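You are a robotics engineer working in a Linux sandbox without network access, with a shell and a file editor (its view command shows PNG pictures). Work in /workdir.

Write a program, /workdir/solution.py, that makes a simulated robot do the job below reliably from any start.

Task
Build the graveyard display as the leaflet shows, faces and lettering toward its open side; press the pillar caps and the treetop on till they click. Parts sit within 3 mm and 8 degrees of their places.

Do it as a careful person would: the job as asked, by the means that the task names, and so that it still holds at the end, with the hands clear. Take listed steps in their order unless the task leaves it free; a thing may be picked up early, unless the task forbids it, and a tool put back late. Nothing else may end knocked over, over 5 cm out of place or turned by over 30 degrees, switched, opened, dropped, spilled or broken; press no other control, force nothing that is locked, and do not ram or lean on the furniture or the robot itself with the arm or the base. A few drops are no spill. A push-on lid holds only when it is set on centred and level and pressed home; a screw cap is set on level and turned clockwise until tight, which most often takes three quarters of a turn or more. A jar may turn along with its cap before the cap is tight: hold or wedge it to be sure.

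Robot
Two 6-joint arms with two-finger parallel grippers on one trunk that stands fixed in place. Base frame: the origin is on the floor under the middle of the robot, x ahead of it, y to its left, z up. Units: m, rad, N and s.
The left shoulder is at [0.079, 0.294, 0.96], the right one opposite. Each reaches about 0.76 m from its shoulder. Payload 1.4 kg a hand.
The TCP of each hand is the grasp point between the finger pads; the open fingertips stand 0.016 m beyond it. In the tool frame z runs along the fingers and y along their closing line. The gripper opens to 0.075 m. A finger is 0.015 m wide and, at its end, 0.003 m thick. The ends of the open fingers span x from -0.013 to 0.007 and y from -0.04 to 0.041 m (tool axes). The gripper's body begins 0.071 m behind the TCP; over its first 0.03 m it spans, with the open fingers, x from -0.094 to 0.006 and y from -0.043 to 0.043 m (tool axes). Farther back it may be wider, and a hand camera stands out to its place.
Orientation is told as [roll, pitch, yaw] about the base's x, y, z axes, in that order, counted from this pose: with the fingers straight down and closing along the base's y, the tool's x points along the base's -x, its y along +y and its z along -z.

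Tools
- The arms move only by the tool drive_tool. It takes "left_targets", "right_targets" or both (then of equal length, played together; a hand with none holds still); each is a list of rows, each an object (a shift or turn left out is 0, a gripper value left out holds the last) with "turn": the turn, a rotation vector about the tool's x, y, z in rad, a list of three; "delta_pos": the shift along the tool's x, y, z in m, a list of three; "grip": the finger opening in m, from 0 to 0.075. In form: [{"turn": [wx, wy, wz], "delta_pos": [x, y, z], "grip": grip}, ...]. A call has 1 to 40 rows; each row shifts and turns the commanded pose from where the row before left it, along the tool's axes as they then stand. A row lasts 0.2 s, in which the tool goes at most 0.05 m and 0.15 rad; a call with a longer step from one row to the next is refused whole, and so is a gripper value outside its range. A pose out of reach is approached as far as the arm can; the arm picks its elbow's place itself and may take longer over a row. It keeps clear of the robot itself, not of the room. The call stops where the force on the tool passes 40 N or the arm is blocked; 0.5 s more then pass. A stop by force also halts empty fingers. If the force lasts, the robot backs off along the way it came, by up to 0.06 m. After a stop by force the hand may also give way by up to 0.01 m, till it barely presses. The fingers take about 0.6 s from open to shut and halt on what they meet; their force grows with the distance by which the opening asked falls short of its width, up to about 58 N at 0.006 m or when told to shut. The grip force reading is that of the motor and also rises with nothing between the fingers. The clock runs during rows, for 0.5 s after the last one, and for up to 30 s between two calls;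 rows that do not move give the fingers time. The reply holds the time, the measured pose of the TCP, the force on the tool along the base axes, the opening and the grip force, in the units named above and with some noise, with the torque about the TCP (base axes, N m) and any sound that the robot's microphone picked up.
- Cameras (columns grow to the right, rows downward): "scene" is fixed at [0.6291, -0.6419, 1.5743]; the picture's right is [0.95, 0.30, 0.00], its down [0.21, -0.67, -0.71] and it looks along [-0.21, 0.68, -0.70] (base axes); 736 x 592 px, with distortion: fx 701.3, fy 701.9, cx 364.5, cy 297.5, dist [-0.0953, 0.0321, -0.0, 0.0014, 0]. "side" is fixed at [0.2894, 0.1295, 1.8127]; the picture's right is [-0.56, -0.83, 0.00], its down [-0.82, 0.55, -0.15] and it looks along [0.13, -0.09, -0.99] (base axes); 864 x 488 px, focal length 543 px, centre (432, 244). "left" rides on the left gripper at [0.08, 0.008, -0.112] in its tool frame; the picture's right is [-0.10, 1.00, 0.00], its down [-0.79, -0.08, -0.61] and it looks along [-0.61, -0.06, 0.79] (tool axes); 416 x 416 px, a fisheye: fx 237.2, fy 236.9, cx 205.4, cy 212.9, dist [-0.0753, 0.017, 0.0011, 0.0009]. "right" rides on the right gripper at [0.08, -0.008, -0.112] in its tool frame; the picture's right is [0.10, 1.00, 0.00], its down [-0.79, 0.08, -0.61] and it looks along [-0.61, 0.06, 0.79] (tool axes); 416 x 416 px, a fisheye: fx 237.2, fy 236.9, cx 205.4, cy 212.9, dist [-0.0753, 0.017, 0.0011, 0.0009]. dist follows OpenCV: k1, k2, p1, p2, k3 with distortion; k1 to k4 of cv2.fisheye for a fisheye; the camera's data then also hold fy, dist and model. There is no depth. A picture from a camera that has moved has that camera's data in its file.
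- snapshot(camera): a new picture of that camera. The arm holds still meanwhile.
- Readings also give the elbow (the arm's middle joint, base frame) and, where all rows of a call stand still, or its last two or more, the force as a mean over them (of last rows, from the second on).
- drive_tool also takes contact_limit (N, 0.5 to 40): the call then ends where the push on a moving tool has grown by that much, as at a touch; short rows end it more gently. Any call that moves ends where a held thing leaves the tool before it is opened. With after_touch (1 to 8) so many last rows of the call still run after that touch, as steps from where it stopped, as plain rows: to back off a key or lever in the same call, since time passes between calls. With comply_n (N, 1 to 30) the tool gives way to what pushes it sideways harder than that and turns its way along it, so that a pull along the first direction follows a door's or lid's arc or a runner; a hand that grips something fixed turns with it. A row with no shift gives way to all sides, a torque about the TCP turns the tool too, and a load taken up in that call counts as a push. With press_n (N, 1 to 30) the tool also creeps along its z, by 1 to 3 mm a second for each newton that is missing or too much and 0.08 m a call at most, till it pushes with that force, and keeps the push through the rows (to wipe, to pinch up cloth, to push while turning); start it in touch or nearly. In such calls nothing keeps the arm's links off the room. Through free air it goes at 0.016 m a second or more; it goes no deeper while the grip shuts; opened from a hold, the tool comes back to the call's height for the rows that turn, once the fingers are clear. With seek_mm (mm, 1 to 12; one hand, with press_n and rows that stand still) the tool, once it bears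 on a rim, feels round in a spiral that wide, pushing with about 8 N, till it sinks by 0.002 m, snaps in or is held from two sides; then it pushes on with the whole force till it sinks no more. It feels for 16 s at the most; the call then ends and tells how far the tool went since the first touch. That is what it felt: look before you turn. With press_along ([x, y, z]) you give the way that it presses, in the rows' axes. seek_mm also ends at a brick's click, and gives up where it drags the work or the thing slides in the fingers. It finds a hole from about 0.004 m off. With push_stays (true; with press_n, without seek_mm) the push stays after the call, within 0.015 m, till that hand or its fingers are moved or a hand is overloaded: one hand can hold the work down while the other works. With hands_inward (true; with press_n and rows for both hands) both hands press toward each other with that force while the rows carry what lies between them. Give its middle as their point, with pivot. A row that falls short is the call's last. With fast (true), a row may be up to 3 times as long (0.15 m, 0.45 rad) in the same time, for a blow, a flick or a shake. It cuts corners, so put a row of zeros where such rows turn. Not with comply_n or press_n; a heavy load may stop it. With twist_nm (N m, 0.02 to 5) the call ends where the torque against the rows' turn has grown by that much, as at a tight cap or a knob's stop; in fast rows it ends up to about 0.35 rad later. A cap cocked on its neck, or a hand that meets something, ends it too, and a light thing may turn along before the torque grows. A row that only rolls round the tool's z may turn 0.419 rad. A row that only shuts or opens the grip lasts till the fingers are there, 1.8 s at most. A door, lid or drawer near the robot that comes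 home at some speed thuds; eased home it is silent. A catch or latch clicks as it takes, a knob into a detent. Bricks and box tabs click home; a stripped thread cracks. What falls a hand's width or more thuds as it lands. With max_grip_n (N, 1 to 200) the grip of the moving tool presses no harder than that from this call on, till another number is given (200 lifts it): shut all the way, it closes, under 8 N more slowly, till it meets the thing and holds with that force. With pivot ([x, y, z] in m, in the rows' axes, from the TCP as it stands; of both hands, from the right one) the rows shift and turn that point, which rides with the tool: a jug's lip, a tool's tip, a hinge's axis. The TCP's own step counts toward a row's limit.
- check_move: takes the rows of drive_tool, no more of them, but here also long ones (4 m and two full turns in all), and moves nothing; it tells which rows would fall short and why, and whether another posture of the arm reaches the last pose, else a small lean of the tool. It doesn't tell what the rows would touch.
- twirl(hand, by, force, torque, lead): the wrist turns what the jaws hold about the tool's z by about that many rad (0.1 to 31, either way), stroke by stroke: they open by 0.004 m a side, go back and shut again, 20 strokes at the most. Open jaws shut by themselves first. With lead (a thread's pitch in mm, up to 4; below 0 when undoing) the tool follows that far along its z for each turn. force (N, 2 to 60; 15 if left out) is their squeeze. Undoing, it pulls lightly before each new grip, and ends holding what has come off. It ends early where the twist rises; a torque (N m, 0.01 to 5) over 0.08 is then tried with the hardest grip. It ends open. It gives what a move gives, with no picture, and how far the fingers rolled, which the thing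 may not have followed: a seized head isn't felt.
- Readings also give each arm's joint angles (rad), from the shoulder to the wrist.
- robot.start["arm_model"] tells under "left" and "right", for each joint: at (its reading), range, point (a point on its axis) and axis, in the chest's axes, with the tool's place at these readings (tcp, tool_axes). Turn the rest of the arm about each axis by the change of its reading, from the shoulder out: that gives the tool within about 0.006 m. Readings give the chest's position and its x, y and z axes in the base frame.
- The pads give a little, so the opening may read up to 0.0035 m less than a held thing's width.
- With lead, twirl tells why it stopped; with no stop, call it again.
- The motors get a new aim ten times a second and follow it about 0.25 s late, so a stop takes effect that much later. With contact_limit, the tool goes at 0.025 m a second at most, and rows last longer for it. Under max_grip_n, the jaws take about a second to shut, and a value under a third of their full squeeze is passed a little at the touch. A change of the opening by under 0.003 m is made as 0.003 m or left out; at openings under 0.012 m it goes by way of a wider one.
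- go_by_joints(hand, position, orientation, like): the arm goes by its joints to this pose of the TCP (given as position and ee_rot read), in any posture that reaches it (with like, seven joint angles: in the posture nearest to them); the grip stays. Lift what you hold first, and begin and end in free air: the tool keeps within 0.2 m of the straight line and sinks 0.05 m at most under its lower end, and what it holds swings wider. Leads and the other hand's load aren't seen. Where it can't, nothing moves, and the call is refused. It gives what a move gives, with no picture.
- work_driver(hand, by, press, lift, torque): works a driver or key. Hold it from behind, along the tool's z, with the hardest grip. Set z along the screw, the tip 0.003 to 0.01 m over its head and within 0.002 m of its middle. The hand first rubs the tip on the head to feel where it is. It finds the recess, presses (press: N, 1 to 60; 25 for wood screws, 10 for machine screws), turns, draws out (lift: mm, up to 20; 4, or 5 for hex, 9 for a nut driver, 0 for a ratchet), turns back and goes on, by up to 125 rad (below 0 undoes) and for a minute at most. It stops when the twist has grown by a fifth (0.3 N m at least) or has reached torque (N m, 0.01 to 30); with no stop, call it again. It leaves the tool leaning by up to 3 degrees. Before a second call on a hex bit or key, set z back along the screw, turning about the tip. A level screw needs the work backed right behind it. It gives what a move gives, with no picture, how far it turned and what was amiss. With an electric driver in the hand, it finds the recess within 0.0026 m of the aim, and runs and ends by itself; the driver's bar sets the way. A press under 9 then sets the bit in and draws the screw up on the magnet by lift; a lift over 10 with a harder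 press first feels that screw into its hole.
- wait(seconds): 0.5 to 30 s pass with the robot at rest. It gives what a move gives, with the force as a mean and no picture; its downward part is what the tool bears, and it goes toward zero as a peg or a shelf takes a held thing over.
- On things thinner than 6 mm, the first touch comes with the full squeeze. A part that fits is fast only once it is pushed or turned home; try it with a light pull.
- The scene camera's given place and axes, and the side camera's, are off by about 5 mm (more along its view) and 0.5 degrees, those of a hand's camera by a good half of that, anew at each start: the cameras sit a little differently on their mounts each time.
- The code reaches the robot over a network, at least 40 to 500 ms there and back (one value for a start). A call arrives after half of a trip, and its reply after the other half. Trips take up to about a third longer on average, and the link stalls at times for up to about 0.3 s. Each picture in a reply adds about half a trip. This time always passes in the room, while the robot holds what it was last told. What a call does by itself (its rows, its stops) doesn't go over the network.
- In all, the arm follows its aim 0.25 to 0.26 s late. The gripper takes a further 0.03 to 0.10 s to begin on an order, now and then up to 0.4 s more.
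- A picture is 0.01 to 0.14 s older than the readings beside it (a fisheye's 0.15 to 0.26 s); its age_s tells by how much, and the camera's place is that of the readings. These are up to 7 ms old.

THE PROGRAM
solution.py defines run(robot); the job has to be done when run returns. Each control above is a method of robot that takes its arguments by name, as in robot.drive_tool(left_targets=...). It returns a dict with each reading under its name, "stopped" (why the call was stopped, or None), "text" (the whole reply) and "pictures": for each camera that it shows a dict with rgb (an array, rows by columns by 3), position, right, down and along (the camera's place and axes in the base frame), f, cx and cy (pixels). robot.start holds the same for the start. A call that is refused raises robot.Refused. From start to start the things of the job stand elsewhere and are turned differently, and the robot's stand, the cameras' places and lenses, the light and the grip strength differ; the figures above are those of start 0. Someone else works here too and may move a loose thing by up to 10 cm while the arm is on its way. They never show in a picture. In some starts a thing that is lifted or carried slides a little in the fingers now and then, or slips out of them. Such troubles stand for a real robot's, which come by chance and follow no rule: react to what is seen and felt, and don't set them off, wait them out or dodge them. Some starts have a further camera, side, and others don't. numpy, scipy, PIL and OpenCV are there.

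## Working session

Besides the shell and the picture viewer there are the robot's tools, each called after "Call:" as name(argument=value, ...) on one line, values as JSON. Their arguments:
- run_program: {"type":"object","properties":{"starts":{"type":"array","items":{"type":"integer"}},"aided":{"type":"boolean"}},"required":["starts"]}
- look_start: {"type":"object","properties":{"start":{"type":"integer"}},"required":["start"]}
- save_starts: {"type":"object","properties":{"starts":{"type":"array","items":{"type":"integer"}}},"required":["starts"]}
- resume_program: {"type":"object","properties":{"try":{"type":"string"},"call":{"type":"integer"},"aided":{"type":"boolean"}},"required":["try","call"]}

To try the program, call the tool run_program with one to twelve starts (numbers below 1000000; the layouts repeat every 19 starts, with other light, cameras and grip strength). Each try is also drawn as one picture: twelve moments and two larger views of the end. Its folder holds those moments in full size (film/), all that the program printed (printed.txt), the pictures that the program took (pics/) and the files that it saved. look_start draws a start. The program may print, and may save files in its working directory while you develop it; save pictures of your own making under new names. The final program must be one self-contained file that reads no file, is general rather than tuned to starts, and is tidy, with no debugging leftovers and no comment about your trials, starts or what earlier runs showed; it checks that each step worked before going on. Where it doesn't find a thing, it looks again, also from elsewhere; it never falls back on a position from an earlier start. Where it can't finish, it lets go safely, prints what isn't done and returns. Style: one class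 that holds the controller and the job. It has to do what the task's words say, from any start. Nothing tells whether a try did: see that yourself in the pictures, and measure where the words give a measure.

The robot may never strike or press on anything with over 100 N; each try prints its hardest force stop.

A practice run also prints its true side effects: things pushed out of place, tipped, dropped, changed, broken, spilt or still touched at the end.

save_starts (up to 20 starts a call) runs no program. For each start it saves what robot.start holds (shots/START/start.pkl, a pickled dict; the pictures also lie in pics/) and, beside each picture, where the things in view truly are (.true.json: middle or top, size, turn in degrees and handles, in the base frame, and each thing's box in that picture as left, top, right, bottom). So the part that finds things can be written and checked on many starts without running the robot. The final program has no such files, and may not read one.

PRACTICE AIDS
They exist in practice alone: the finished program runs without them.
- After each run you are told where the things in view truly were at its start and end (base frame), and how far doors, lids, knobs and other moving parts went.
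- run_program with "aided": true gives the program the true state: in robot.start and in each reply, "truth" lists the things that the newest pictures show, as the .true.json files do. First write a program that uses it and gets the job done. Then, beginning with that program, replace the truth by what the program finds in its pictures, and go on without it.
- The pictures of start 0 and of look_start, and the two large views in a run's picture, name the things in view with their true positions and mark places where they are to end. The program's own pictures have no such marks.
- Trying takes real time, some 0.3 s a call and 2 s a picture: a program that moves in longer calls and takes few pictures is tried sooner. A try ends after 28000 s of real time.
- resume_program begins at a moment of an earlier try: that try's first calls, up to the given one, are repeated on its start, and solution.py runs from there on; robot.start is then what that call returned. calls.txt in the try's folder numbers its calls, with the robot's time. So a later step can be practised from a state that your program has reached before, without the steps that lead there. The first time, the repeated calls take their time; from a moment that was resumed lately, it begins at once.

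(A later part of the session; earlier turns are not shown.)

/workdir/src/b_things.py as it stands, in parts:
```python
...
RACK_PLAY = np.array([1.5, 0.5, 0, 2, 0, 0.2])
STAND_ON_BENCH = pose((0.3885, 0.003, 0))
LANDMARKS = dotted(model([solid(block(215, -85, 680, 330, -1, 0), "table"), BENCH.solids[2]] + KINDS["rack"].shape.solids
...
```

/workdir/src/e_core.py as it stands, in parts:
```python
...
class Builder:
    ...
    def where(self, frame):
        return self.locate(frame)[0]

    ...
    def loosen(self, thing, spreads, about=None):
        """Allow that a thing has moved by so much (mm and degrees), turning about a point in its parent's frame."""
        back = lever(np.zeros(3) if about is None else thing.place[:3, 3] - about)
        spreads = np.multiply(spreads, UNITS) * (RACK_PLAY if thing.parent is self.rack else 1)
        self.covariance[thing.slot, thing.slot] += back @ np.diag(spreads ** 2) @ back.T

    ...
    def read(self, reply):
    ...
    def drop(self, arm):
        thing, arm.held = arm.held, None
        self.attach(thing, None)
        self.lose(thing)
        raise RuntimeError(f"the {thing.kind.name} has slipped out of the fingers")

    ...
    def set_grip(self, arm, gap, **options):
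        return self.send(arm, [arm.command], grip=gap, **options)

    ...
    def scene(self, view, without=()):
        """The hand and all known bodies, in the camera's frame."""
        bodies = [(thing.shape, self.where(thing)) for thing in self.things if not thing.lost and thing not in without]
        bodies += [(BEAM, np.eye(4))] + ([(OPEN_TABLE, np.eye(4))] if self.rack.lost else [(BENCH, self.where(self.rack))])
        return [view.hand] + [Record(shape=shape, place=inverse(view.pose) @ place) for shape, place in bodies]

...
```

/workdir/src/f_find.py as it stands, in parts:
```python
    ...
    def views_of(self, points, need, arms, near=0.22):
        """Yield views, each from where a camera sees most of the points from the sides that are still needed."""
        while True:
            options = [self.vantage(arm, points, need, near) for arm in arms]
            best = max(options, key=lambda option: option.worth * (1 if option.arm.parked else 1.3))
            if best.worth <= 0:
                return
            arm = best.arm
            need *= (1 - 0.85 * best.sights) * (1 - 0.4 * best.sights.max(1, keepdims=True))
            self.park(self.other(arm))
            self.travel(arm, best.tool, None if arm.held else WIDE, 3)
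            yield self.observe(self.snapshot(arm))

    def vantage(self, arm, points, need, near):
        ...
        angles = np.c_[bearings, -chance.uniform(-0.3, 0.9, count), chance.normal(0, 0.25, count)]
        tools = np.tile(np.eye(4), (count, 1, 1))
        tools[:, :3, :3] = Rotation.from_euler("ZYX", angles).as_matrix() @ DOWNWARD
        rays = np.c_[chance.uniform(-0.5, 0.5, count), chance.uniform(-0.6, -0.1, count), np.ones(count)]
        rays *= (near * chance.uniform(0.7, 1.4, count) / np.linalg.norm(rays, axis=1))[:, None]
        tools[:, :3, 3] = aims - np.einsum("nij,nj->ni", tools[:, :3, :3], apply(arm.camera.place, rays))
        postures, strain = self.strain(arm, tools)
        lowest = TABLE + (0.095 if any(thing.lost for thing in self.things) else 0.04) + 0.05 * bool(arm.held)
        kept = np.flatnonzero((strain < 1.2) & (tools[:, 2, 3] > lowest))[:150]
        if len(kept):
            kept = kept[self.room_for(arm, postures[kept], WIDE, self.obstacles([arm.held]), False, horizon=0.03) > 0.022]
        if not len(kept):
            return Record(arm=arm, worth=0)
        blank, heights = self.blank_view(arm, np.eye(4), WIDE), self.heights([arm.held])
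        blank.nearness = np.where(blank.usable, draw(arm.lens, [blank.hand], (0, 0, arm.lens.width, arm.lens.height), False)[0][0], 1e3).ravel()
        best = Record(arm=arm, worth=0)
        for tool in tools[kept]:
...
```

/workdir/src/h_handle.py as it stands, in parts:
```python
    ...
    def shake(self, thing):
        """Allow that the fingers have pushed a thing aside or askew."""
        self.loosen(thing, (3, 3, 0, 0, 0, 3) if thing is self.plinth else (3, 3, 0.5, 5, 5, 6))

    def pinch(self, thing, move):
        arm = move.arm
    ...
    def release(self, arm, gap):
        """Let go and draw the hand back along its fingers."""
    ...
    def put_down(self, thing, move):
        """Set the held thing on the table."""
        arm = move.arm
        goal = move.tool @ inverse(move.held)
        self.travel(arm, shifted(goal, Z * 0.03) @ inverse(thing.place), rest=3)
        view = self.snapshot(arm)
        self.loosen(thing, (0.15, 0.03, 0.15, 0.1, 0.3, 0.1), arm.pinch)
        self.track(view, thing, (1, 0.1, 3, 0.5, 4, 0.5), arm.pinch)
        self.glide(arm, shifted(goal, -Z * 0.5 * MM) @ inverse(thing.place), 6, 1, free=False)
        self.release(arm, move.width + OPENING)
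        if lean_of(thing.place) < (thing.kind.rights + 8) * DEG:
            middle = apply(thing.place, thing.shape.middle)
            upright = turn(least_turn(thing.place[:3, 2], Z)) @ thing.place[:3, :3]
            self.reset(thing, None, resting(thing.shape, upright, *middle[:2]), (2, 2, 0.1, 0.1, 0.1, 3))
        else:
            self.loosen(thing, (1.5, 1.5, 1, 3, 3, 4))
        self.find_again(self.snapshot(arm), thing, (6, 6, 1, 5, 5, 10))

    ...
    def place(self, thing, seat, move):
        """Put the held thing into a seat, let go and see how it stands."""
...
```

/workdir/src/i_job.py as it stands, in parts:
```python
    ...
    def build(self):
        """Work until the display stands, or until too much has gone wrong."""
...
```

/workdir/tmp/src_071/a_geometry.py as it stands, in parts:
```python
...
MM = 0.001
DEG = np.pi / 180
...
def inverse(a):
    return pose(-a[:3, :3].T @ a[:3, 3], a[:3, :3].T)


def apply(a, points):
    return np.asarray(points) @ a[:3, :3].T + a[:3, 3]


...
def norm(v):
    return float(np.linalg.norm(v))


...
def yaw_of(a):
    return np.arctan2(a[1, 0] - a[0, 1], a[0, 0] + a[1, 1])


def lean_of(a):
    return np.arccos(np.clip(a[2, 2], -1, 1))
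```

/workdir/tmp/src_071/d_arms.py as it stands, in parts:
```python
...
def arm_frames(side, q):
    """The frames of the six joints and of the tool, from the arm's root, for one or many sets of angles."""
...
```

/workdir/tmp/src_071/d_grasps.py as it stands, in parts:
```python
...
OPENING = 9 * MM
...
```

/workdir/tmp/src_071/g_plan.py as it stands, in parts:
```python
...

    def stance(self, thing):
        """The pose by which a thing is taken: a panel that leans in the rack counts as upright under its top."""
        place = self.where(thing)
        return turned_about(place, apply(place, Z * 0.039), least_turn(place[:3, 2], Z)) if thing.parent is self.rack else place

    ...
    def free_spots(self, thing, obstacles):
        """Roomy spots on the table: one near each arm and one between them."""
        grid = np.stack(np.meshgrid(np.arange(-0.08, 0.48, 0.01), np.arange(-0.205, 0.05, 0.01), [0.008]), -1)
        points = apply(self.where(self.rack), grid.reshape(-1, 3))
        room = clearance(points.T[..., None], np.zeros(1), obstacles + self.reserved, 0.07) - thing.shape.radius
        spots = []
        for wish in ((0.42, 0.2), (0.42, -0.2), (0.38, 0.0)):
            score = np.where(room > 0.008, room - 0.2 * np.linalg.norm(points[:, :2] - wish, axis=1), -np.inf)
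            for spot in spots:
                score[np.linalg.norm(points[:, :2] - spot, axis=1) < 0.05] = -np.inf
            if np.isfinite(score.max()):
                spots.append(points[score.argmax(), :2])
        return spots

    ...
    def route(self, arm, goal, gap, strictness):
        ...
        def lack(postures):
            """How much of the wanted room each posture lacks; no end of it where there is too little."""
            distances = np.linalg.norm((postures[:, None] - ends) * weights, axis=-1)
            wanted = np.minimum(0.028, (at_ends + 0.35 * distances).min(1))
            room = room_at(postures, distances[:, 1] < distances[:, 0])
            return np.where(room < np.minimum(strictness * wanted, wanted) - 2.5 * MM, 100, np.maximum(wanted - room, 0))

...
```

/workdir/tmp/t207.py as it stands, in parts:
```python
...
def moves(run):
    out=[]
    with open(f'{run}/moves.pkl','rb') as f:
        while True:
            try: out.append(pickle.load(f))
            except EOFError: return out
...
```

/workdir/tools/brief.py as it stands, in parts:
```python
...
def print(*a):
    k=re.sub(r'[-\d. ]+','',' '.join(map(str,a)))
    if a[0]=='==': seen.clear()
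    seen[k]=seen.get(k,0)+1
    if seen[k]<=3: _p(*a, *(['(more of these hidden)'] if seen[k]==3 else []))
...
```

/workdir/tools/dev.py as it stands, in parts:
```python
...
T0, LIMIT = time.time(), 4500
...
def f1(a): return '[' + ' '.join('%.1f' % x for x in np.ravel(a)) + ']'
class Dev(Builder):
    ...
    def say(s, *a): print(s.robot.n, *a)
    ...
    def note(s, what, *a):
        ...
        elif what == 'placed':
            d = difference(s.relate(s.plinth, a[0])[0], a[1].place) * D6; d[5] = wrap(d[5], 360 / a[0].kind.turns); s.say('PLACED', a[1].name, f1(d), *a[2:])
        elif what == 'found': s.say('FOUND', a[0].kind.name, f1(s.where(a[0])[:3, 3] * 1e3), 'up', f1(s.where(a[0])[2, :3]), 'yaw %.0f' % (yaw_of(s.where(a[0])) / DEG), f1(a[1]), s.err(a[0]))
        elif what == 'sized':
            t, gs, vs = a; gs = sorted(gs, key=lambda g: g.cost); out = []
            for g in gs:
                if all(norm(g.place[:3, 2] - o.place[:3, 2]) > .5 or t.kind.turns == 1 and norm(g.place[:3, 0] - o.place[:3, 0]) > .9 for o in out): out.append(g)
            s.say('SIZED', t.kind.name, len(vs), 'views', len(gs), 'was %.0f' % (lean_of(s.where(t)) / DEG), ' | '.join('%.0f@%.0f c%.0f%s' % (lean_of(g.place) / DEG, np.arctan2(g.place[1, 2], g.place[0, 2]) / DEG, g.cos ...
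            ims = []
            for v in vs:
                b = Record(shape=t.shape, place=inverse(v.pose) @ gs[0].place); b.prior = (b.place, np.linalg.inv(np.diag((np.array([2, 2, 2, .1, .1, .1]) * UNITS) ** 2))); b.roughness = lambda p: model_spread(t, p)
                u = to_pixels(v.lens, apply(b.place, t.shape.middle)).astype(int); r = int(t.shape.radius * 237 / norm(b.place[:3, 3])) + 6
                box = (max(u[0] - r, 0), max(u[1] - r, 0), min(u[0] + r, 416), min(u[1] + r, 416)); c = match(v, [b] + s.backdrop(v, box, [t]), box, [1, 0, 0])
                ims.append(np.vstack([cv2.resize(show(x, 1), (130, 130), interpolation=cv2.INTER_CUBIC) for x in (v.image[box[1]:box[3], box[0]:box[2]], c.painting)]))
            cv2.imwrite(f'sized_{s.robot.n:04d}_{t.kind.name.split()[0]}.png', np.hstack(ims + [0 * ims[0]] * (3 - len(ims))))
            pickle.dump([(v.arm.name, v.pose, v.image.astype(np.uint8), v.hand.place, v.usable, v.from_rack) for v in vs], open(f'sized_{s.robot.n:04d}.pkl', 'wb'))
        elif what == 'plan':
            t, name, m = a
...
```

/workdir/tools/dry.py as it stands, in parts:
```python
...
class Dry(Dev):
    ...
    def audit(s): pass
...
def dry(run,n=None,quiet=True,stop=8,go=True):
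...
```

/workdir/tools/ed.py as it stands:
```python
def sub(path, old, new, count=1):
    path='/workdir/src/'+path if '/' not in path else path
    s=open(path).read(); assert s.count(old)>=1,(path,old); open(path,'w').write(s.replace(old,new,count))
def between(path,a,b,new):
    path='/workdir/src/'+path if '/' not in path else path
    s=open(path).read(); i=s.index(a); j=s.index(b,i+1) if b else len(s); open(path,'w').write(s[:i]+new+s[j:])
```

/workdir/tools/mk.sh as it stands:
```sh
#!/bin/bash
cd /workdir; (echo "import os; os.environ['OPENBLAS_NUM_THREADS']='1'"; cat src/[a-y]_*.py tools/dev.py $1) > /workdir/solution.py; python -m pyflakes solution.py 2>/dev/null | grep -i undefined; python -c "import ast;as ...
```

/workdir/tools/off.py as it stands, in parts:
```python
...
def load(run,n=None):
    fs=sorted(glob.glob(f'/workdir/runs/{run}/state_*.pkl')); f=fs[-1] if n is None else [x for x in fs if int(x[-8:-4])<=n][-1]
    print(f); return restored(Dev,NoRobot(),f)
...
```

```bash
cd /workdir && cat tools/off.py && cat tools/dry.py && ls runs | tail -30 && cat src/d_grasps.py
```

```text
# offline: exec(open('tools/off.py').read()); s=load('034_start1')
import os,glob,sys
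os.environ['OPENBLAS_NUM_THREADS']='1'
exec(compile(''.join(open(f).read() for f in sorted(glob.glob('/workdir/src/[a-y]_*.py'))+['/workdir/tools/dev.py']),'/workdir/tmp/all.py','exec'))
open('/workdir/tmp/all.py','w').write(''.join(open(f).read() for f in sorted(glob.glob('/workdir/src/[a-y]_*.py'))+['/workdir/tools/dev.py']))
class NoRobot:
    start={}
    class Refused(Exception): pass
def load(run,n=None):
    fs=sorted(glob.glob(f'/workdir/runs/{run}/state_*.pkl')); f=fs[-1] if n is None else [x for x in fs if int(x[-8:-4])<=n][-1]
    print(f); return restored(Dev,NoRobot(),f)
import json
class Replay:
    """Gives the recorded pictures of a run by call number."""
    start={}
    class Refused(Exception): pass
    def __init__(s,run):
        d='/workdir/runs/'+run; snaps=[int(l.split()[0]) for l in open(d+'/calls.txt') if 'snapshot' in l]
        fs=[f for f in sorted(glob.glob(d+'/pics/*.png'),key=lambda f:int(f.split('/')[-1].split('_')[0]) if f.split('/')[-1][0].isdigit() else 0) if '/000_' not in f and '_end' not in f]
        s.files=dict(zip(snaps[-len(fs):],fs)); s.at=0
    def snapshot(s,camera):
        f=s.files[s.at]; p=json.load(open(f[:-4]+'.json')); p['rgb']=cv2.imread(f)[...,::-1]; s.last=p
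        if 'centre' in p: p['cx'],p['cy']=p['centre']
        return {'pictures':{camera:p}}
def shot(s,R,arm,n):
    s.robot.r=R; R.at=n; s.robot.n=n-1; return s.snapshot(arm)
def shot2(s,R,n):
    R.at=n; name='left' if 'left' in R.files[n] else 'right'; arm=s.arms[name=='right']; p=R.snapshot(name)['pictures'][name]
    arm.position=(inverse(arm_root(arm.side)) @ given_pose(p) @ inverse(CAMERA_MOUNTS[arm.side]))[:3,3]; arm.gap=.075; arm.way=np.zeros(6); s.wander(arm,.3); return shot(s,R,arm,n)
def true_of(st,word):
    T=json.load(open(glob.glob(f'/workdir/shots/{st}/pics/*scene.true.json')[0])); T=T['things'] if isinstance(T,dict) else T
    return [t for t in T if word in t['name']]
exec(open('/workdir/tools/off.py').read())
os.chdir('/workdir/tmp/out')
class Dry(Dev):
    quiet=True
    def follow(s,arm,path,rest=0,free=True,**o):
        arm.angles=arm.command=path[-1]; s.robot.n+=1
        if o.get('grip') is not None: arm.gap=o['grip']
        return {'stopped':None}
    def send(s,arm,commands,grip=None,**o):
        if grip is not None: arm.gap=grip if grip>.003 or not s.width else s.width; arm.gap=arm.gap if grip else s.width; arm.squeeze=20
    width=0
    def pinch(s,thing,move):
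        s.width=move.width
        try: Builder.pinch(s,thing,move)
        finally: s.width=0
    def draw_out(s,*a): pass
    def snapshot(s,arm): return None
    def track(s,*a): return True
    def track_held(s,*a): pass
    def screened(s,*a): return False
    def watch_plinth(s,v): return True
    def notice_gaps(s,v): pass
    def inspect(s,t):
        if t.signs[36]>t.signs[0]+.3 and t.kind.name=='headstone': t.place=t.place@FACE_SPINS[36]
        t.faced=True
    def audit(s): pass
    def search(s,t): t.searches+=1
    def keep(s,tag): pass
    def click(s,*a): return True
    def insert(s,thing,seat,move):
        arm=move.arm; goal=s.seat_pose(seat)@pose(rotation=s.seat_pose(seat)[:3,:3].T@(move.tool@inverse(move.held))[:3,:3])@inverse(thing.place)
        s.travel(arm,shifted(goal,Z*(seat.depth+HOVER))); s.check_room(arm,goal,move.width,[thing]); s.glide(arm,goal); thing.fast=seat.kind.name=='cap'
    def note(s,what,*a):
        if what=='trouble':
            s.log.append((str(a[0]) if type(a[0]) is RuntimeError else __import__('traceback').format_exc(-3))+':'+(s.busy.kind.name if s.busy else ''))
            if len(s.log)>s.stop: raise KeyboardInterrupt
        if what=='plan': s.costs.append((a[1],a[2].cost))
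        if what in('plan','trouble','drag','handle','fork') and not s.quiet: Dev.note(s,what,*a)
def dry(run,n=None,quiet=True,stop=8,go=True):
    fs=sorted(glob.glob(f'/workdir/runs/{run}/state_*.pkl')); f=[x for x in fs if int(x[-8:-4])>=25][0] if n is None else [x for x in fs if int(x[-8:-4])<=n][-1]
    s=restored(Dry,NoRobot(),f); s.quiet,s.log,s.costs,s.stop,s.surveyed=quiet,[],[],stop,True
    for a in s.arms:
        if 'fixed' in run: a.angles=a.command=s.readings_for(a,pose((0.28,0.45*a.side,0.98),hand_turn(0,15*DEG))); a.parked=True
    for t in s.things: t.failures=0 if n is None else t.failures; t.setbacks=0
    if not go: return s
    t0=time.process_time()
    try: s.build()
    except KeyboardInterrupt: print('gave up at',next(x.name for x in SEATS if not s.done(x)))
    print(run,'moves',len(s.costs),'drags',s.drags,'cpu %.0f'%(time.process_time()-t0),dict(Counter(s.log)),[(n,round(float(c))) for n,c in s.costs if c>4],flush=True)
    return s
RUNS={k:f'fixed{k}' for k in range(19)}
def why(s,t,st=None,top=6):
    g=grasp_table(t.kind); st=st or s.source_station(t,g); obs=s.obstacles([t]); names=['beam','furn']+[x.kind.name for x in s.things if x is not t and not x.lost]
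    print(t.kind.name,f1(st.place[:3,3]*1e3),'up',f1(st.place[2,:3]),'yaw %.0f'%(yaw_of(st.place)/DEG),'hopeful',np.isfinite(st.costs).sum((1,2)))
    for i,arm in enumerate(s.arms):
        I=np.argwhere(np.isfinite(st.costs[i])); I=I[s.chance.permutation(len(I))[:400]]; rows=[]
        for f,v in I:
            T=st.place@g.tools[f,v]; P,strain=s.strain(arm,approaches(T[None],st.rise)[:,0]); rows.append((s.room_for(arm,P,g.openings[f,v],obs).min()-9*np.isinf(strain.max()),f,v,T,P,strain))
        rows.sort(key=lambda r:-r[0]); seen=set()
        for r,f,v,T,P,strain in rows:
            k=(round(lean_of(T),1),round(np.arctan2(T[1,2],T[0,2]),1))
            if k in seen or len(seen)>=top: continue
            seen.add(k); own=s.room_for(arm,P,g.openings[f,v],[])
            print('  ',arm.name,'tilt %.0f bear %.0f z%.0f'%(180-lean_of(T)/DEG,np.arctan2(T[1,2],T[0,2])/DEG,apply(g.held[f,v],g.spots[f])[2]*1e3),'strain %.1f %.1f'%(strain[0],strain.max()),'tab %.1f'%(own.min()*1e3),[(n,round(float(q.min())*1e3),int(q.argmin())) for n,o in zip(names,obs) for q in [s.room_for(arm,P,g.openings[f,v],[o])] if q.min()<min(own.min()-1e-4,.003)][:3])
def route_why(s,arm,goal,gap):
    other=s.other(arm); names=['beam','furn']+[x.kind.name for x in s.things if x is not arm.held and not x.lost]+['other']
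    obs=s.obstacles([arm.held])+[s.arm_obstacle(other,s.posture(other),other.gap,0.03)]; load=apply(arm.held.place,arm.held.kind.points) if arm.held else None
    for nm,q in (('start',s.posture(arm)),('goal',goal)):
        T=arm.root.place@arm_frames(arm.side,q)[6]; own=s.room_for(arm,q[None],gap,[],False,load,.03)[0]
        print('   ',arm.name,nm,f1(T[:3,3]*1e3),'tilt %.0f'%(180-lean_of(T)/DEG),q.round(2),'held' if arm.held else '','gap %.0f own %.0f'%(gap*1e3,own*1e3),[(n,round(float(r)*1e3)) for n,o in zip(names,obs) for r in s.room_for(arm,q[None],gap,[o],False,load,.03) if r<min(own,.02)-1e-4])
def _route(s,arm,goal,gap,strictness):
    r=Builder.route(s,arm,goal,gap,strictness)
    if r is None and strictness<.31 and len(s.log)<2: route_why(s,arm,goal,gap)
    return r
Dry.route=_route
if __name__=='__main__' and 'dry.py' in sys.argv[0]:
    for k in [int(x) for x in sys.argv[1:] if x!='v'] or RUNS: dry(RUNS[k],quiet='v' not in sys.argv)
end17
end18
end2
end3
end4
end5
end6
end7
end8
end9
fixed
fixed0
fixed1
fixed10
fixed11
fixed12
fixed13
fixed14
fixed15
fixed16
fixed17
fixed18
fixed2
fixed3
fixed4
fixed5
fixed6
fixed7
fixed8
fixed9
# ---------------------------------------------------------------- room for the arm

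def row_of_balls(start, end, radius, count):
    return np.c_[np.linspace(start, end, count), np.full(count, radius)] * MM


def finger_balls(fine):
    """Balls (x, y, z, radius) that cover the finger on the tool's +y side when the hand is shut."""
    tip, stem = hand_shape(1, 0).solids[:2]
    groups = [(skin(model([tip]), 0.0035 if fine else 0.01), 0), (skin(model([stem]), 0.009 if fine else 0.02), 1.5 * MM)]
    return np.vstack([np.c_[points, np.full(len(points), radius)] for points, radius in groups]
                     + [row_of_balls((-70, y, -67), (-96, y, -67), 6, 4) for y in (8, 20)]
                     + [row_of_balls((-44, 0.6 * y, -29), (-78, y, -57), 4, 6 if fine else 4) for y in (7, 20)])


FINGER_BALLS = {fine: finger_balls(fine) for fine in (False, True)}
PALM_BALLS = np.vstack([row_of_balls((-2, y, -81), (-88, y, -81), 12, 6) for y in (-34, -12, 12, 34)]
                       + [row_of_balls((-44, 0, -100), (-44, 0, -175), 32, 4), row_of_balls((-82, 0, -98), (0, 0, 0), 18, 1)])
LINK_BALLS = [(1, row_of_balls((0, 0, 130), (0, 0, 264), 42, 4)), (2, row_of_balls((-55, 0, 30), (-60, 0, 245), 38, 7)),
              (3, row_of_balls((0, 0, 40), (-62, 0, 68), 43, 2))]
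WRIST_SWAY = np.float32(7 * MM)


def hand_balls(sides, gap, fine):
    """Balls that cover the hand, with the camera as it sits on the given sides, in the tool's frame."""
    finger = FINGER_BALLS[fine] + [0, gap / 2, 0, 0]
    cameras = [row_of_balls((-10, 0, -112), (75, 8 * side, -121), 8, 9) for side in sides]
    cameras += [row_of_balls((88.5, 9 * side, -123), (0, 0, 0), 17, 1) for side in sides]
    return np.vstack([finger, finger * [1, -1, 1, 1], PALM_BALLS] + cameras)


def lowest_of_hand(tools, gaps):
    """Roughly, the height of the hand's lowest point in each of many poses."""
    ups, fingers = tools[:, 2], np.array([(6.3, 2.7, 15.5), (-4.8, 2.7, 15.5), (-20.9, 5.3, -4.3), (-100, 22, -63)]) * MM
    heights = ups[:, ::2] @ fingers[:, ::2].T - np.abs(ups[:, 1:2]) * (fingers[:, 1] + gaps[:, None] / 2)
    return ups[:, 3] + np.minimum(heights.min(1), ups[:, :3] @ (0.0885, 0, -0.123) - 0.02)


def carried(places, balls):
    """The middles of the balls for each of many poses, as x, y and z tables."""
    rows = np.moveaxis(places[:, :3], 1, 0).astype(np.float32)
    return rows @ np.c_[balls[:, :3], np.ones(len(balls))].T.astype(np.float32)


def make_obstacle(shape, place, margin=0.0):
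    solids = moved(shape.solids, place)
    lows, highs = (np.array([pick(part.corners, 0) for part in solids]) for pick in (np.min, np.max))
    return Record(solids=solids, lows=lows, highs=highs, margin=margin)


def clearance(middles, radii, obstacles, horizon=0.02):
    """For each row of balls, the least room between them and the obstacles, up to a horizon."""
    room = np.full(middles.shape[1], horizon)
    low, high = (middles - radii).min(2), (middles + radii).max(2)
    for obstacle in obstacles:
        reach = horizon + obstacle.margin
        start, end = obstacle.lows.min(0)[:, None] - reach, obstacle.highs.max(0)[:, None] + reach
        rows = np.flatnonzero(np.all((high > start) & (low < end), 0))
        if not len(rows):
            continue
        near = middles[:, rows]
        row, ball = np.nonzero(np.all((near + radii > start[..., None]) & (near - radii < end[..., None]), 0))
        points = near[:, row, ball]
        gaps = np.full(len(row), reach)
        for part, start, end in zip(obstacle.solids, obstacle.lows, obstacle.highs):
            boxed = np.maximum(start[:, None] - points, points - end[:, None]).max(0) - radii[ball]
            close = np.flatnonzero(boxed < gaps)
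            outside = (part.normals @ points[:, close] - part.offsets[:, None]).max(0) - radii[ball[close]]
            gaps[close] = np.minimum(gaps[close], np.maximum(outside, boxed[close]))
        np.minimum.at(room, rows[row], gaps - obstacle.margin)
    return room


# ---------------------------------------------------------------- grasps

PAD_SPOTS = np.array([(-0.5, 0, 10.5), (-2, 0, 4), (0.3, 0, 13.5)]) * MM
PAD_EDGE = np.array([4.5, 0, 11]) * MM
OPENING = 9 * MM
WIDE = 75 * MM
STAND_OFF = 45 * MM
HOVER = 26 * MM
FINGERTIPS = np.array([0.75, 0, 15.5]) * MM
FORK = np.array([0, -1.5, 20.5]) * MM
FORK_PRESSES = np.array([pose(FORK, hand_turn(yaw * DEG, 15 * DEG)) @ pose(-FINGERTIPS) for yaw in (0, 180, 50, 230, 117, 297)])
FENCE_HOLDS = np.array([pose((x, 0, 0.039), hand_turn(yaw * DEG, tilt * DEG)) @ pose(-PAD_SPOTS[0])
                        for x, yaw, tilt in product((-0.03, 0, 0.03), (0, 180), (0, 20, 40))])
PAST_TWIGS = [((0, 0, z), closing + 180 * (tilt > 0), tilt, 17)
              for z, closing, tilt in product((4, 6), range(-6, 10, 3), (-57, -54, -51, -48, -34, -31, 70, 73, 76, 79))]
FENCE_LEANS = (0, -8, 8, -14, 14, -19, 19, -23, 23, -26, 26, -30, 30)
SLOT_LEAN = 15 * DEG
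SOFT_PINCH = 2.2 * MM
HARD_SQUEEZE = 42
IN_PLANE = np.array([True, False, True, False, True, False])
OVERHANG = 16.5 * MM
RAKE = 50 * MM


def pad_spots(kind):
    """Where on the pads a kind may be held. The pads' very ends would squeeze a rod out."""
    return PAD_SPOTS[:{"fence": 1, "trunk": 2}.get(kind.name, 3)]


def room_round(kind, tools, gaps, back):
    """The room that the fingers, opened so wide and drawn back so far, have beside the thing that they pinch."""
    room, own = np.zeros(len(tools)), [make_obstacle(kind.bulk, np.eye(4))]
    for gap in np.unique(gaps):
        balls, alike = hand_balls((-1, 1), gap, True), np.flatnonzero(gaps == gap)
        for rows in np.array_split(alike, 1 + len(alike) // 300):
            room[rows] = clearance(carried(tools[rows] @ pose(-Z * back), balls), balls[:, 3], own, 0.002)
    return room


def make_grasps(kind, families):
    """A table of pinches by family and variant. Any variant of a family leaves the thing held alike.

    A family gives the hold and poses askew to it from which the thing settles into it, the width, and the spot on the pads."""
    tools, widths, spots = (np.array(column) for column in zip(*families))
    kept = room_round(kind, tools[:, 0], widths, 0) > -1.6 * MM
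    tools, widths, spots = tools[kept], widths[kept], spots[kept]
    skews = np.linalg.norm(np.cross(tools[:, :, :3, 1], tools[:, :1, :3, 1]), axis=-1)
    openings = widths[:, None] + OPENING + np.round(12 * skews) * 2 * MM
    middles = tools[:, 0, :3, 3] + (tools[:, 0, :3, :3] @ spots[..., None])[..., 0]
    costs = (spots[:, 2:] > 12 * MM) + skews / (8 * DEG) + (skews / 0.36) ** 6 + (8 + 60 * skews) * np.abs(middles[:, :1])
    costs += 250 * np.abs(middles[:, 1:2]) * (kind.name != "plinth")
    if kind.name == "fence":
        hidden_post = np.abs(tools[:, :1, 0] @ CAMERA_MOUNTS[1][:, 3]) < 0.095
        costs += np.where(widths[:, None] < 10 * MM, 1.2 * hidden_post, np.where(skews < 0.01, 0, np.inf))
    for column, back in product(range(tools.shape[1]), (0, 0.012, 0.026)):
        rows = np.flatnonzero(np.isfinite(costs[:, 0] + costs[:, column]))
        room = room_round(kind, tools[rows, column], openings[rows, column], back)
        costs[rows, column] += np.where(room > 0.3 * MM, 2 - room / MM, np.inf)
    kept = np.isfinite(costs[:, 0])
    columns = np.tile(np.arange(tools.shape[1]), kind.turns)
    spins = np.repeat([pose(rotation=rot_z(2 * np.pi * k / kind.turns)) for k in range(kind.turns)], tools.shape[1], 0)
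    return Record(tools=spins @ tools[kept][:, columns], held=spins @ tools[kept, :1], openings=openings[kept][:, columns],
                  costs=costs[kept][:, columns], widths=widths[kept], spots=spots[kept], leaning=columns > 0, spins=spins)


def edge_pinches():
    """Holds for a fence that lies flat: across its height, with the lowest corner of the fingertips just over the ground."""
    for x, bearing, tilt in product((-0.04, -0.02, 0, 0.02, 0.04), (0, 180), range(-10, 51, 10)):
        attitude = rot_x(90 * DEG) @ hand_turn(bearing * DEG, tilt * DEG)
        corner = max(np.array([(6.3, 0, 15.5), (-4.8, 0, 15.5), (-10.9, 0, 9.3)]) * MM, key=attitude[1].dot)
        yield (x, 0, 0.022), attitude, 44 * MM, corner - attitude[1] * 1.2 * MM


def grasp_table(kind):
    """The usual ways to pinch a kind."""
    if not kind.grasps:
        leans, pinches = FENCE_LEANS if kind.name == "fence" else (0,), PAST_TWIGS * (kind.name == "treetop")
        for middle, yaw, width in kind.pinches:
            yaws = np.arange(12, 372, 15) if yaw is None else np.arange(yaw, yaw + 360, 90 if kind.turns == 4 else 180)
            pinches += product([middle], yaws[yaws - yaws[0] < 360 / kind.turns], range(-180, 180, 10), [width])
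        holds = [(np.multiply(middle, MM), hand_turn((closing - 90) * DEG, tilt * DEG), width * MM, spot)
                 for (middle, closing, tilt, width), spot in product(pinches, pad_spots(kind))]
        holds += edge_pinches() if kind.name == "fence" else []
        kind.grasps = make_grasps(kind, [([pose(middle, rot_x(lean * DEG) @ attitude) @ pose(-spot) for lean in leans], width, spot)
                                         for middle, attitude, width, spot in holds])
    return kind.grasps


def ledges(holder):
    """Poses of a fence that lies on a block with its top edge standing out over a side, in the block's frame."""
    size = holder.solids[0].corners.max(0)
    for side in range(4):
        ahead, across = (size[1], size[0]) if side % 2 == 0 else (size[0], size[1])
        for along in (-0.03, 0, 0.03) if across > 0.06 else (0,):
            yield pose(rotation=rot_z(side * 90 * DEG)) @ pose((along, 0.044 - OVERHANG - ahead, size[2] + 2 * MM), rot_x(90 * DEG))


def settled_lines(kind, yaw, lines):
    """For fingers that close askew along these lines of a thing's frame: the lines along which they end up holding it."""
    bearings = np.arctan2(lines[:, 1], lines[:, 0])
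    if yaw is not None:
        bearings -= wrap(bearings - yaw * DEG, np.pi / 2 if kind.turns == 4 else np.pi)
    return np.c_[np.cos(bearings), np.sin(bearings), np.zeros(len(lines))]


def with_hold(grasps, hold, width, spot):
    """The table with a hand's present hold as its first family."""
    tools, row = grasps.spins @ hold, np.zeros(len(grasps.spins))
    first = dict(tools=tools, held=tools, openings=row + width + OPENING, costs=row, widths=width, spots=spot)
    return Record(leaning=grasps.leaning, **{name: np.concatenate([[value], getattr(grasps, name)]) for name, value in first.items()})


def make_move(arm, grasps, family, variant):
    return Record(arm=arm, width=grasps.widths[family], spot=grasps.spots[family],
                  grasp=grasps.tools[family, variant], held=grasps.held[family, variant],
                  opening=grasps.openings[family, variant], leaning=grasps.leaning[variant])


def approaches(tools, rise):
    """The tool poses, and poses on the ways to them along the fingers and from above."""
    return np.array([tools] + [way for k in (0.4, 1) for way in (tools @ pose(-Z * k * STAND_OFF), pose(Z * k * rise) @ tools)])


def resting(shape, rotation, x, y, floor=TABLE):
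    """The pose of a shape that is turned so and lies on a floor with its middle over x, y."""
    middle = rotation @ shape.middle
    return pose((x - middle[0], y - middle[1], floor - (shape.corners @ rotation[2]).min()), rotation)
```

```bash
cd /workdir && cat > tmp/t310.py <<'E'
exec(open('/workdir/tools/off.py').read())
for run in sorted(glob.glob('/workdir/runs/069_start*')):
    s=load(os.path.basename(run)); R=inverse(s.where(s.rack)); f=open(run+'/moves.pkl','rb'); P=[]
    try:
        while True:
            m=pickle.load(f)
            if m['held']:
                arm=s.arms[m['side']<0]
                P+=list(apply(R,(arm.root.place@arm_frames(arm.side,m['path']))[:,6,:3,3]))
    except EOFError: pass
    P=np.array(P); over=np.maximum(-0.252-P[:,1],-0.125-P[:,0])
    print(len(P),'beyond edge %.3f within40 %.3f max %.0f'%((over>0).mean(),(over>-.04).mean(),over.max()*1e3),'heights',np.percentile(P[:,2],[50,75,90,99]).round(3))
E
python tmp/t310.py 2>&1 | grep -v pkl
```

```text
1199 beyond edge 0.000 within40 0.018 max -23 heights [0.09 0.12 0.14 0.21]
1322 beyond edge 0.000 within40 0.017 max -22 heights [0.09 0.11 0.13 0.16]
1232 beyond edge 0.000 within40 0.015 max -16 heights [0.09 0.12 0.14 0.19]
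1379 beyond edge 0.000 within40 0.011 max -14 heights [0.1  0.12 0.14 0.2 ]
1470 beyond edge 0.000 within40 0.095 max -1 heights [0.08 0.11 0.13 0.19]
1531 beyond edge 0.000 within40 0.135 max -14 heights [0.09 0.12 0.13 0.19]
1808 beyond edge 0.000 within40 0.119 max -13 heights [0.09 0.11 0.13 0.18]
1218 beyond edge 0.000 within40 0.030 max -30 heights [0.09 0.11 0.14 0.18]
1376 beyond edge 0.003 within40 0.140 max 20 heights [0.09 0.11 0.14 0.18]
1323 beyond edge 0.000 within40 0.142 max -9 heights [0.09 0.11 0.13 0.19]
1304 beyond edge 0.000 within40 0.071 max -11 heights [0.09 0.11 0.13 0.18]
1323 beyond edge 0.000 within40 0.013 max -11 heights [0.09 0.12 0.14 0.21]
```

```bash
cd /workdir && python - <<'E'
import json,glob
T=json.load(open(glob.glob('/workdir/shots/0/pics/*scene.true.json')[0])); T=T['things'] if isinstance(T,dict) else T
for t in T[:16]: print(t)
E
ls runs/071_start350 | head; grep -n "def apply" -A4 src/a_geometry.py; cat tools/brief.py; cat tools/res.sh
```

```text
{'name': 'display plinth', 'centre': [0.567, 0.063, 0.753], 'size': [0.168, 0.168, 0.027], 'yaw': -90.0, 'tilt': 0, 'foot_top_z': [0.74, 0.767], 'box': [398, 309, 530, 423]}
{'name': 'stone pillar', 'centre': [0.355, 0.227, 0.772], 'size': [0.018, 0.018, 0.065], 'yaw': 8.0, 'tilt': 0, 'foot_top_z': [0.74, 0.805], 'box': [359, 240, 372, 273]}
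{'name': 'stone pillar', 'centre': [0.445, 0.305, 0.772], 'size': [0.018, 0.018, 0.065], 'yaw': 159.0, 'tilt': 0, 'foot_top_z': [0.74, 0.805], 'box': [420, 222, 436, 255]}
{'name': 'stone pillar', 'centre': [0.509, 0.186, 0.772], 'size': [0.018, 0.018, 0.065], 'yaw': 110.0, 'tilt': 0, 'foot_top_z': [0.74, 0.805], 'box': [441, 274, 455, 308]}
{'name': 'stone pillar', 'centre': [0.401, 0.273, 0.772], 'size': [0.018, 0.018, 0.065], 'yaw': 6.0, 'tilt': 0, 'foot_top_z': [0.74, 0.805], 'box': [393, 228, 406, 261]}
{'name': 'fence panel', 'centre': [0.635, 0.255, 0.766], 'size': [0.125, 0.004, 0.044], 'yaw': -90.0, 'tilt': 0, 'foot_top_z': [0.744, 0.788], 'box': [522, 248, 539, 312]}
{'name': 'fence panel', 'centre': [0.597, 0.255, 0.766], 'size': [0.125, 0.004, 0.044], 'yaw': -90.0, 'tilt': 0, 'foot_top_z': [0.744, 0.788], 'box': [500, 243, 516, 307]}
{'name': 'fence panel', 'centre': [0.559, 0.255, 0.766], 'size': [0.125, 0.004, 0.044], 'yaw': -90.0, 'tilt': 0, 'foot_top_z': [0.744, 0.788], 'box': [477, 239, 495, 303]}
{'name': 'headstone', 'centre': [0.524, -0.148, 0.767], 'size': [0.03, 0.01, 0.055], 'yaw': -7.0, 'tilt': 0, 'foot_top_z': [0.74, 0.795], 'box': [391, 448, 415, 480]}
{'name': 'stone cross', 'centre': [0.6, -0.141, 0.773], 'size': [0.028, 0.008, 0.058], 'yaw': -90.0, 'tilt': 0, 'foot_top_z': [0.744, 0.802], 'box': [455, 454, 467, 484]}
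{'name': 'tree trunk', 'centre': [0.6, -0.195, 0.78], 'size': [0.016, 0.016, 0.071], 'yaw': -90.0, 'tilt': 0, 'foot_top_z': [0.744, 0.815], 'box': [443, 488, 459, 520]}
{'name': 'moss mound', 'centre': [0.517, -0.09, 0.753], 'size': [0.024, 0.032, 0.027], 'yaw': -38.0, 'tilt': 0, 'foot_top_z': [0.74, 0.767], 'box': [394, 418, 422, 449]}
{'name': 'orange model pumpkin', 'centre': [0.456, -0.201, 0.755], 'size': [0.03, 0.03, 0.029], 'yaw': -29.0, 'tilt': 0, 'foot_top_z': [0.74, 0.769], 'box': [330, 478, 353, 501]}
{'name': 'yellow model pumpkin', 'centre': [0.404, 0.213, 0.752], 'size': [0.023, 0.023, 0.024], 'yaw': -120.0, 'tilt': 0, 'foot_top_z': [0.74, 0.764], 'box': [384, 269, 397, 282]}
{'name': 'model ghost', 'centre': [0.388, -0.084, 0.76], 'size': [0.024, 0.024, 0.039], 'yaw': -57.0, 'tilt': 0, 'foot_top_z': [0.74, 0.779], 'box': [315, 393, 332, 419]}
{'name': 'tiny doll', 'centre': [0.715, -0.146, 0.762], 'size': [0.023, 0.028, 0.045], 'yaw': -45.0, 'tilt': 0, 'foot_top_z': [0.739, 0.785], 'box': [529, 484, 564, 520]}
calls.txt
film
film.png
pics
printed.txt
solution.py
57:def apply(a, points):
58-    return np.asarray(points) @ a[:3, :3].T + a[:3, 3]
59-
60-
61-def nudged(a, step):
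import sys,re,glob
# usage: brief.py RUNPREFIX [level]
lev=int(sys.argv[2]) if len(sys.argv)>2 else 1
_p=print; seen={}
def print(*a):
    k=re.sub(r'[-\d. ]+','',' '.join(map(str,a)))
    if a[0]=='==': seen.clear()
    seen[k]=seen.get(k,0)+1
    if seen[k]<=3: _p(*a, *(['(more of these hidden)'] if seen[k]==3 else []))
for d in sorted(glob.glob(f'/workdir/runs/{sys.argv[1]}*')):
    n=0; print('==',d.split('/')[-1]); tb=False; late=False; plans=0; plan=None
    for l in open(d+'/printed.txt'):
        l=re.sub(' +',' ',l.rstrip()); w=l.split()
        if l.startswith('Traceback'): tb=True
        if tb and w and 'END' not in l: print(l[:150]); continue
        if len(w)<2: continue
        if w[1]=='try': n+=1
        elif w[1]=='PLAN':
            n=0; late=True; plans+=1; plan=re.sub(r'cpu\d+ ','',l)[:115]
            if lev: print(plan); plan=None
        elif w[1]=='PLACED':
            if lev and (w[-1] in('True','False')) or 'False' in w: print('  ',n,l[:120])
        elif w[1] in('TROUBLE','!','END','GAP') or w[0] in('Not','The') or (w[1]=='FOUND' and late and lev) or (lev and w[1] in('DRAG','FACED','handle','fork')):
            if w[1]=='!' and 'snap' in l: continue
            if plan and w[1] in('TROUBLE','!'): print(plan); plan=None
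            print('  ',l[:150], f'plans {plans}' if w[1]=='END' else '')
#!/bin/bash
# res.sh RUN CALL [pics]
cd /workdir; (printf "STATE='/workdir/runs/$1/state_%04d.pkl'; PICS=${3:-False}\n" $2; cat tmp/r.py) > tmp/r2.py; ls runs/$1/state_$(printf %04d $2).pkl && tools/mk.sh tmp/r2.py
```

```bash
cd /workdir && PYTHONPATH=tools python - <<'E'
from ed import *
sub('src/f_find.py','''            best = max(options, key=lambda option: option.worth * (1 if option.arm.parked else 1.3))''',
'''            best = max(options, key=lambda option: option.worth * (5 if option.arm.held else 1 if option.arm.parked else 1.3))''')
sub('src/f_find.py','''        kept = np.flatnonzero((strain < 1.2) & (tools[:, 2, 3] > lowest))[:150]''',
'''        kept = np.flatnonzero((strain < 1.2) & (tools[:, 2, 3] > lowest) & (self.exposure(arm, postures) == 0))[:150]''')
sub('src/g_plan.py','''    def stance(self, thing):''','''    def exposure(self, arm, postures):
        """By how much an arm's load, if it has one, is nearer to the table's edges in each posture than it should be."""
        if not arm.held:
            return np.zeros(len(postures))
        tools = inverse(self.where(self.rack)) @ arm.root.place @ arm_frames(arm.side, postures)[:, 6]
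        return np.maximum(SAFE_CORNER - tools[:, :2, 3], 0).max(1)

    def stance(self, thing):''')
sub('src/g_plan.py','''            return np.where(room < np.minimum(strictness * wanted, wanted) - 2.5 * MM, 100, np.maximum(wanted - room, 0))''',
'''            lacking = np.maximum(wanted - room, 0) + 0.12 * self.exposure(arm, postures)
            return np.where(room < np.minimum(strictness * wanted, wanted) - 2.5 * MM, 100, lacking)''')
sub('src/g_plan.py','''np.arange(-0.08, 0.48, 0.01), np.arange(-0.205, 0.05, 0.01), [0.008])''','''np.arange(SAFE_CORNER[0], 0.48, 0.01), np.arange(SAFE_CORNER[1], 0.05, 0.01), [0.008])''')
sub('src/b_things.py','''STAND_ON_BENCH =''','''SAFE_CORNER = np.array([-0.08, -0.205])
STAND_ON_BENCH =''')
sub('src/h_handle.py','''        self.loosen(thing, (3, 3, 0, 0, 0, 3) if thing is self.plinth else (3, 3, 0.5, 5, 5, 6))
''','''        self.loosen(thing, (3, 3, 0, 0, 0, 3) if thing is self.plinth else (3, 3, 0.5, 5, 5, 6))
        thing.sized = False
''')
sub('src/h_handle.py','''        self.release(arm, move.width + OPENING)
        if lean_of(thing.place) < (thing.kind.rights + 8) * DEG:''','''        self.release(arm, move.width + OPENING)
        thing.sized = lean_of(thing.place) < 8 * DEG and not thing.failures
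        if lean_of(thing.place) < (thing.kind.rights + 8) * DEG:''')
sub('tools/dev.py','''            ims = []
''','''            T = s.robot.truth; T = T['things'] if isinstance(T, dict) else T or []; c = apply(gs[0].place, t.shape.middle)
            T = sorted([x for x in T if t.kind.name.split()[0] in x['name']], key=lambda x: norm(x['centre'] - c))
            if T: s.say('SIZEDTRUE', t.kind.name, 'tilt', T[0].get('tilt'), 'yaw', T[0]['yaw'], 'mine %.0f' % (yaw_of(gs[0].place) / DEG), f1((c - T[0]['centre']) * 1e3))
            ims = []
''')
E
cat > tmp/e40.py <<'E'

class Dropper(Dev):
    pics=False
    def travel(s, arm, tool, gap=None, rest=0):
        t=arm.held
        if t and s.todo.get(t.kind.name,0)>0 and s.rng.random()<.75:
            s.todo[t.kind.name]-=1; s.dropping=True
        Dev.travel(s,arm,tool,gap,rest)
    dropping=False
    def follow(s, arm, path, rest=0, free=True, **o):
        if s.dropping:
            s.dropping=False; k=int(s.rng.integers(3,max(len(path),4)+1)); t=arm.held
            if k>6: Dev.follow(s,arm,path[:k-6],0,False)
            arm.held=None
            Dev.follow(s,arm,path[max(k-6,0):k],2,False,grip=min(arm.gap+.01,.075))
            arm.held=t
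            s.say('TROUBLE dropped on purpose',t.kind.name,f1(s.where(t)[:3,3]*1e3))
            s.set_grip(arm,0) if False else None
            s.drop(arm)
        return Dev.follow(s,arm,path,rest,free,**o)
    def blame(s,t):
        Dev.blame(s,t)
        if t.failures>9: raise KeyboardInterrupt
def run(robot):
    import traceback
    pickle.dump({c: robot.start['pictures'][c] for c in ('left', 'right')}, open('lenses.pkl', 'wb'))
    s=Dropper(robot); s.rng=np.random.default_rng(int(abs(robot.start['left_position'][0]*1e4+robot.start['right_position'][1]*3e4+robot.start['left_ft_force'][0]*10)))
    s.todo={k:1 for k in PICK(s.rng)}; print('TODO',s.todo)
    try: s.build()
    except BaseException: print(traceback.format_exc(-3))
    s.say('END t',s.robot.t,'cpu %.0f'%time.process_time(),'real %.0f'%(time.time()-T0),'mem',resource.getrusage(0).ru_maxrss//1000)
    print('\n'*3000)
def PICK(r):
    return list(r.choice(['yellow pumpkin','orange pumpkin','mound'],2,False))+list(r.choice(['cross','headstone','doll','ghost','trunk'],2,False))+['cap']+list(r.choice(['pillar','treetop','fence'],1))
E
grep -n "def arm_frames" -A16 src/d_arms.py; python tools/dry.py 0 3 7 2>&1 | tail
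```

```text
37:def arm_frames(side, q):
38-    """The frames of the six joints and of the tool, from the arm's root, for one or many sets of angles."""
39-    angles = (np.asarray(q) - [0, 0, 0, 0, np.pi / 2, 0]) * [-side, 1, 1, 1, -side, -side]
40-    frames = np.broadcast_to(LINKS, angles.shape[:-1] + LINKS.shape).copy()
41-    joints, i, j = np.arange(6), (JOINT_AXES + 1) % 3, (JOINT_AXES + 2) % 3
42-    frames[..., joints, i, i] = frames[..., joints, j, j] = np.cos(angles)
43-    frames[..., joints, j, i], frames[..., joints, i, j] = np.sin(angles), -np.sin(angles)
44-    for k in range(1, 7):
45-        frames[..., k, :, :] = frames[..., k - 1, :, :] @ frames[..., k, :, :]
46-    return frames
47-
48-
49-def joint_axes(side, frames):
50-    return np.array([-side * UP, frames[1, :3, 1], frames[2, :3, 1], frames[3, :3, 1], -side * frames[4, :3, 0],
51-                     -side * frames[5, :3, 2]])
52-
53-
Setback: 'NoneType' object has no attribute 'hand'.
Setback: 'NoneType' object has no attribute 'hand'.
Setback: no treetop is to be found.
Setback: no treetop is to be found.
Setback: no treetop is to be found.
Setback: no treetop is to be found.
Setback: no treetop is to be found.
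Setback: no treetop is to be found.
gave up at treetop
fixed7 moves 27 drags 1 cpu 45 {'Traceback (most recent call last):\n  File "/workdir/tmp/all.py", line 1823, in views_of\n    yield self.observe(self.snapshot(arm))\n          ~~~~~~~~~~~~^^^^^^^^^^^^^^^^^^^^\n  File "/workdir/tmp/all.py", line 1792, in observe\n    expect(view, self.scene(view, self.parts + [holder]))\n                 ~~~~~~~~~~^^^^^^^^^^^^^^^^^^^^^^^^^^^^^\n  File "/workdir/tmp/all.py", line 1544, in scene\n    return [view.hand] + [Record(shape=shape, place=inverse(view.pose) @ place) for shape, place in bodies]\n            ^^^^^^^^^\nAttributeError: \'NoneType\' object has no attribute \'hand\'\n:treetop': 2, 'no treetop is to be found:': 7} [('cross', 10), ('trunk', 11), ('left fence', 6), ('right fence', 6), ('back right cap', 5), ('treetop', 15)]
```

```bash
cd /workdir && PYTHONPATH=tools python - <<'E'
from ed import *
sub('tools/dry.py','''    def audit(s): pass''','''    def audit(s): pass
    def size_up(s,t): t.sized=True''')
E
python tools/dry.py 0 3 7 2>&1 | tail -8; tools/mk.sh tmp/e40.py
```

```text
The graveyard display is built.
fixed0 moves 22 drags 1 cpu 24 {} [('doll', 5), ('treetop', 10)]
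The graveyard display is built.
fixed3 moves 22 drags 0 cpu 25 {} [('mound', 6), ('back right cap', 5), ('treetop', 8)]
The graveyard display is built.
fixed7 moves 29 drags 1 cpu 52 {} [('cross', 10), ('trunk', 11), ('left fence', 6), ('right fence', 6), ('back right cap', 5), ('treetop', 15), ('treetop', 9), ('treetop', 5)]
```

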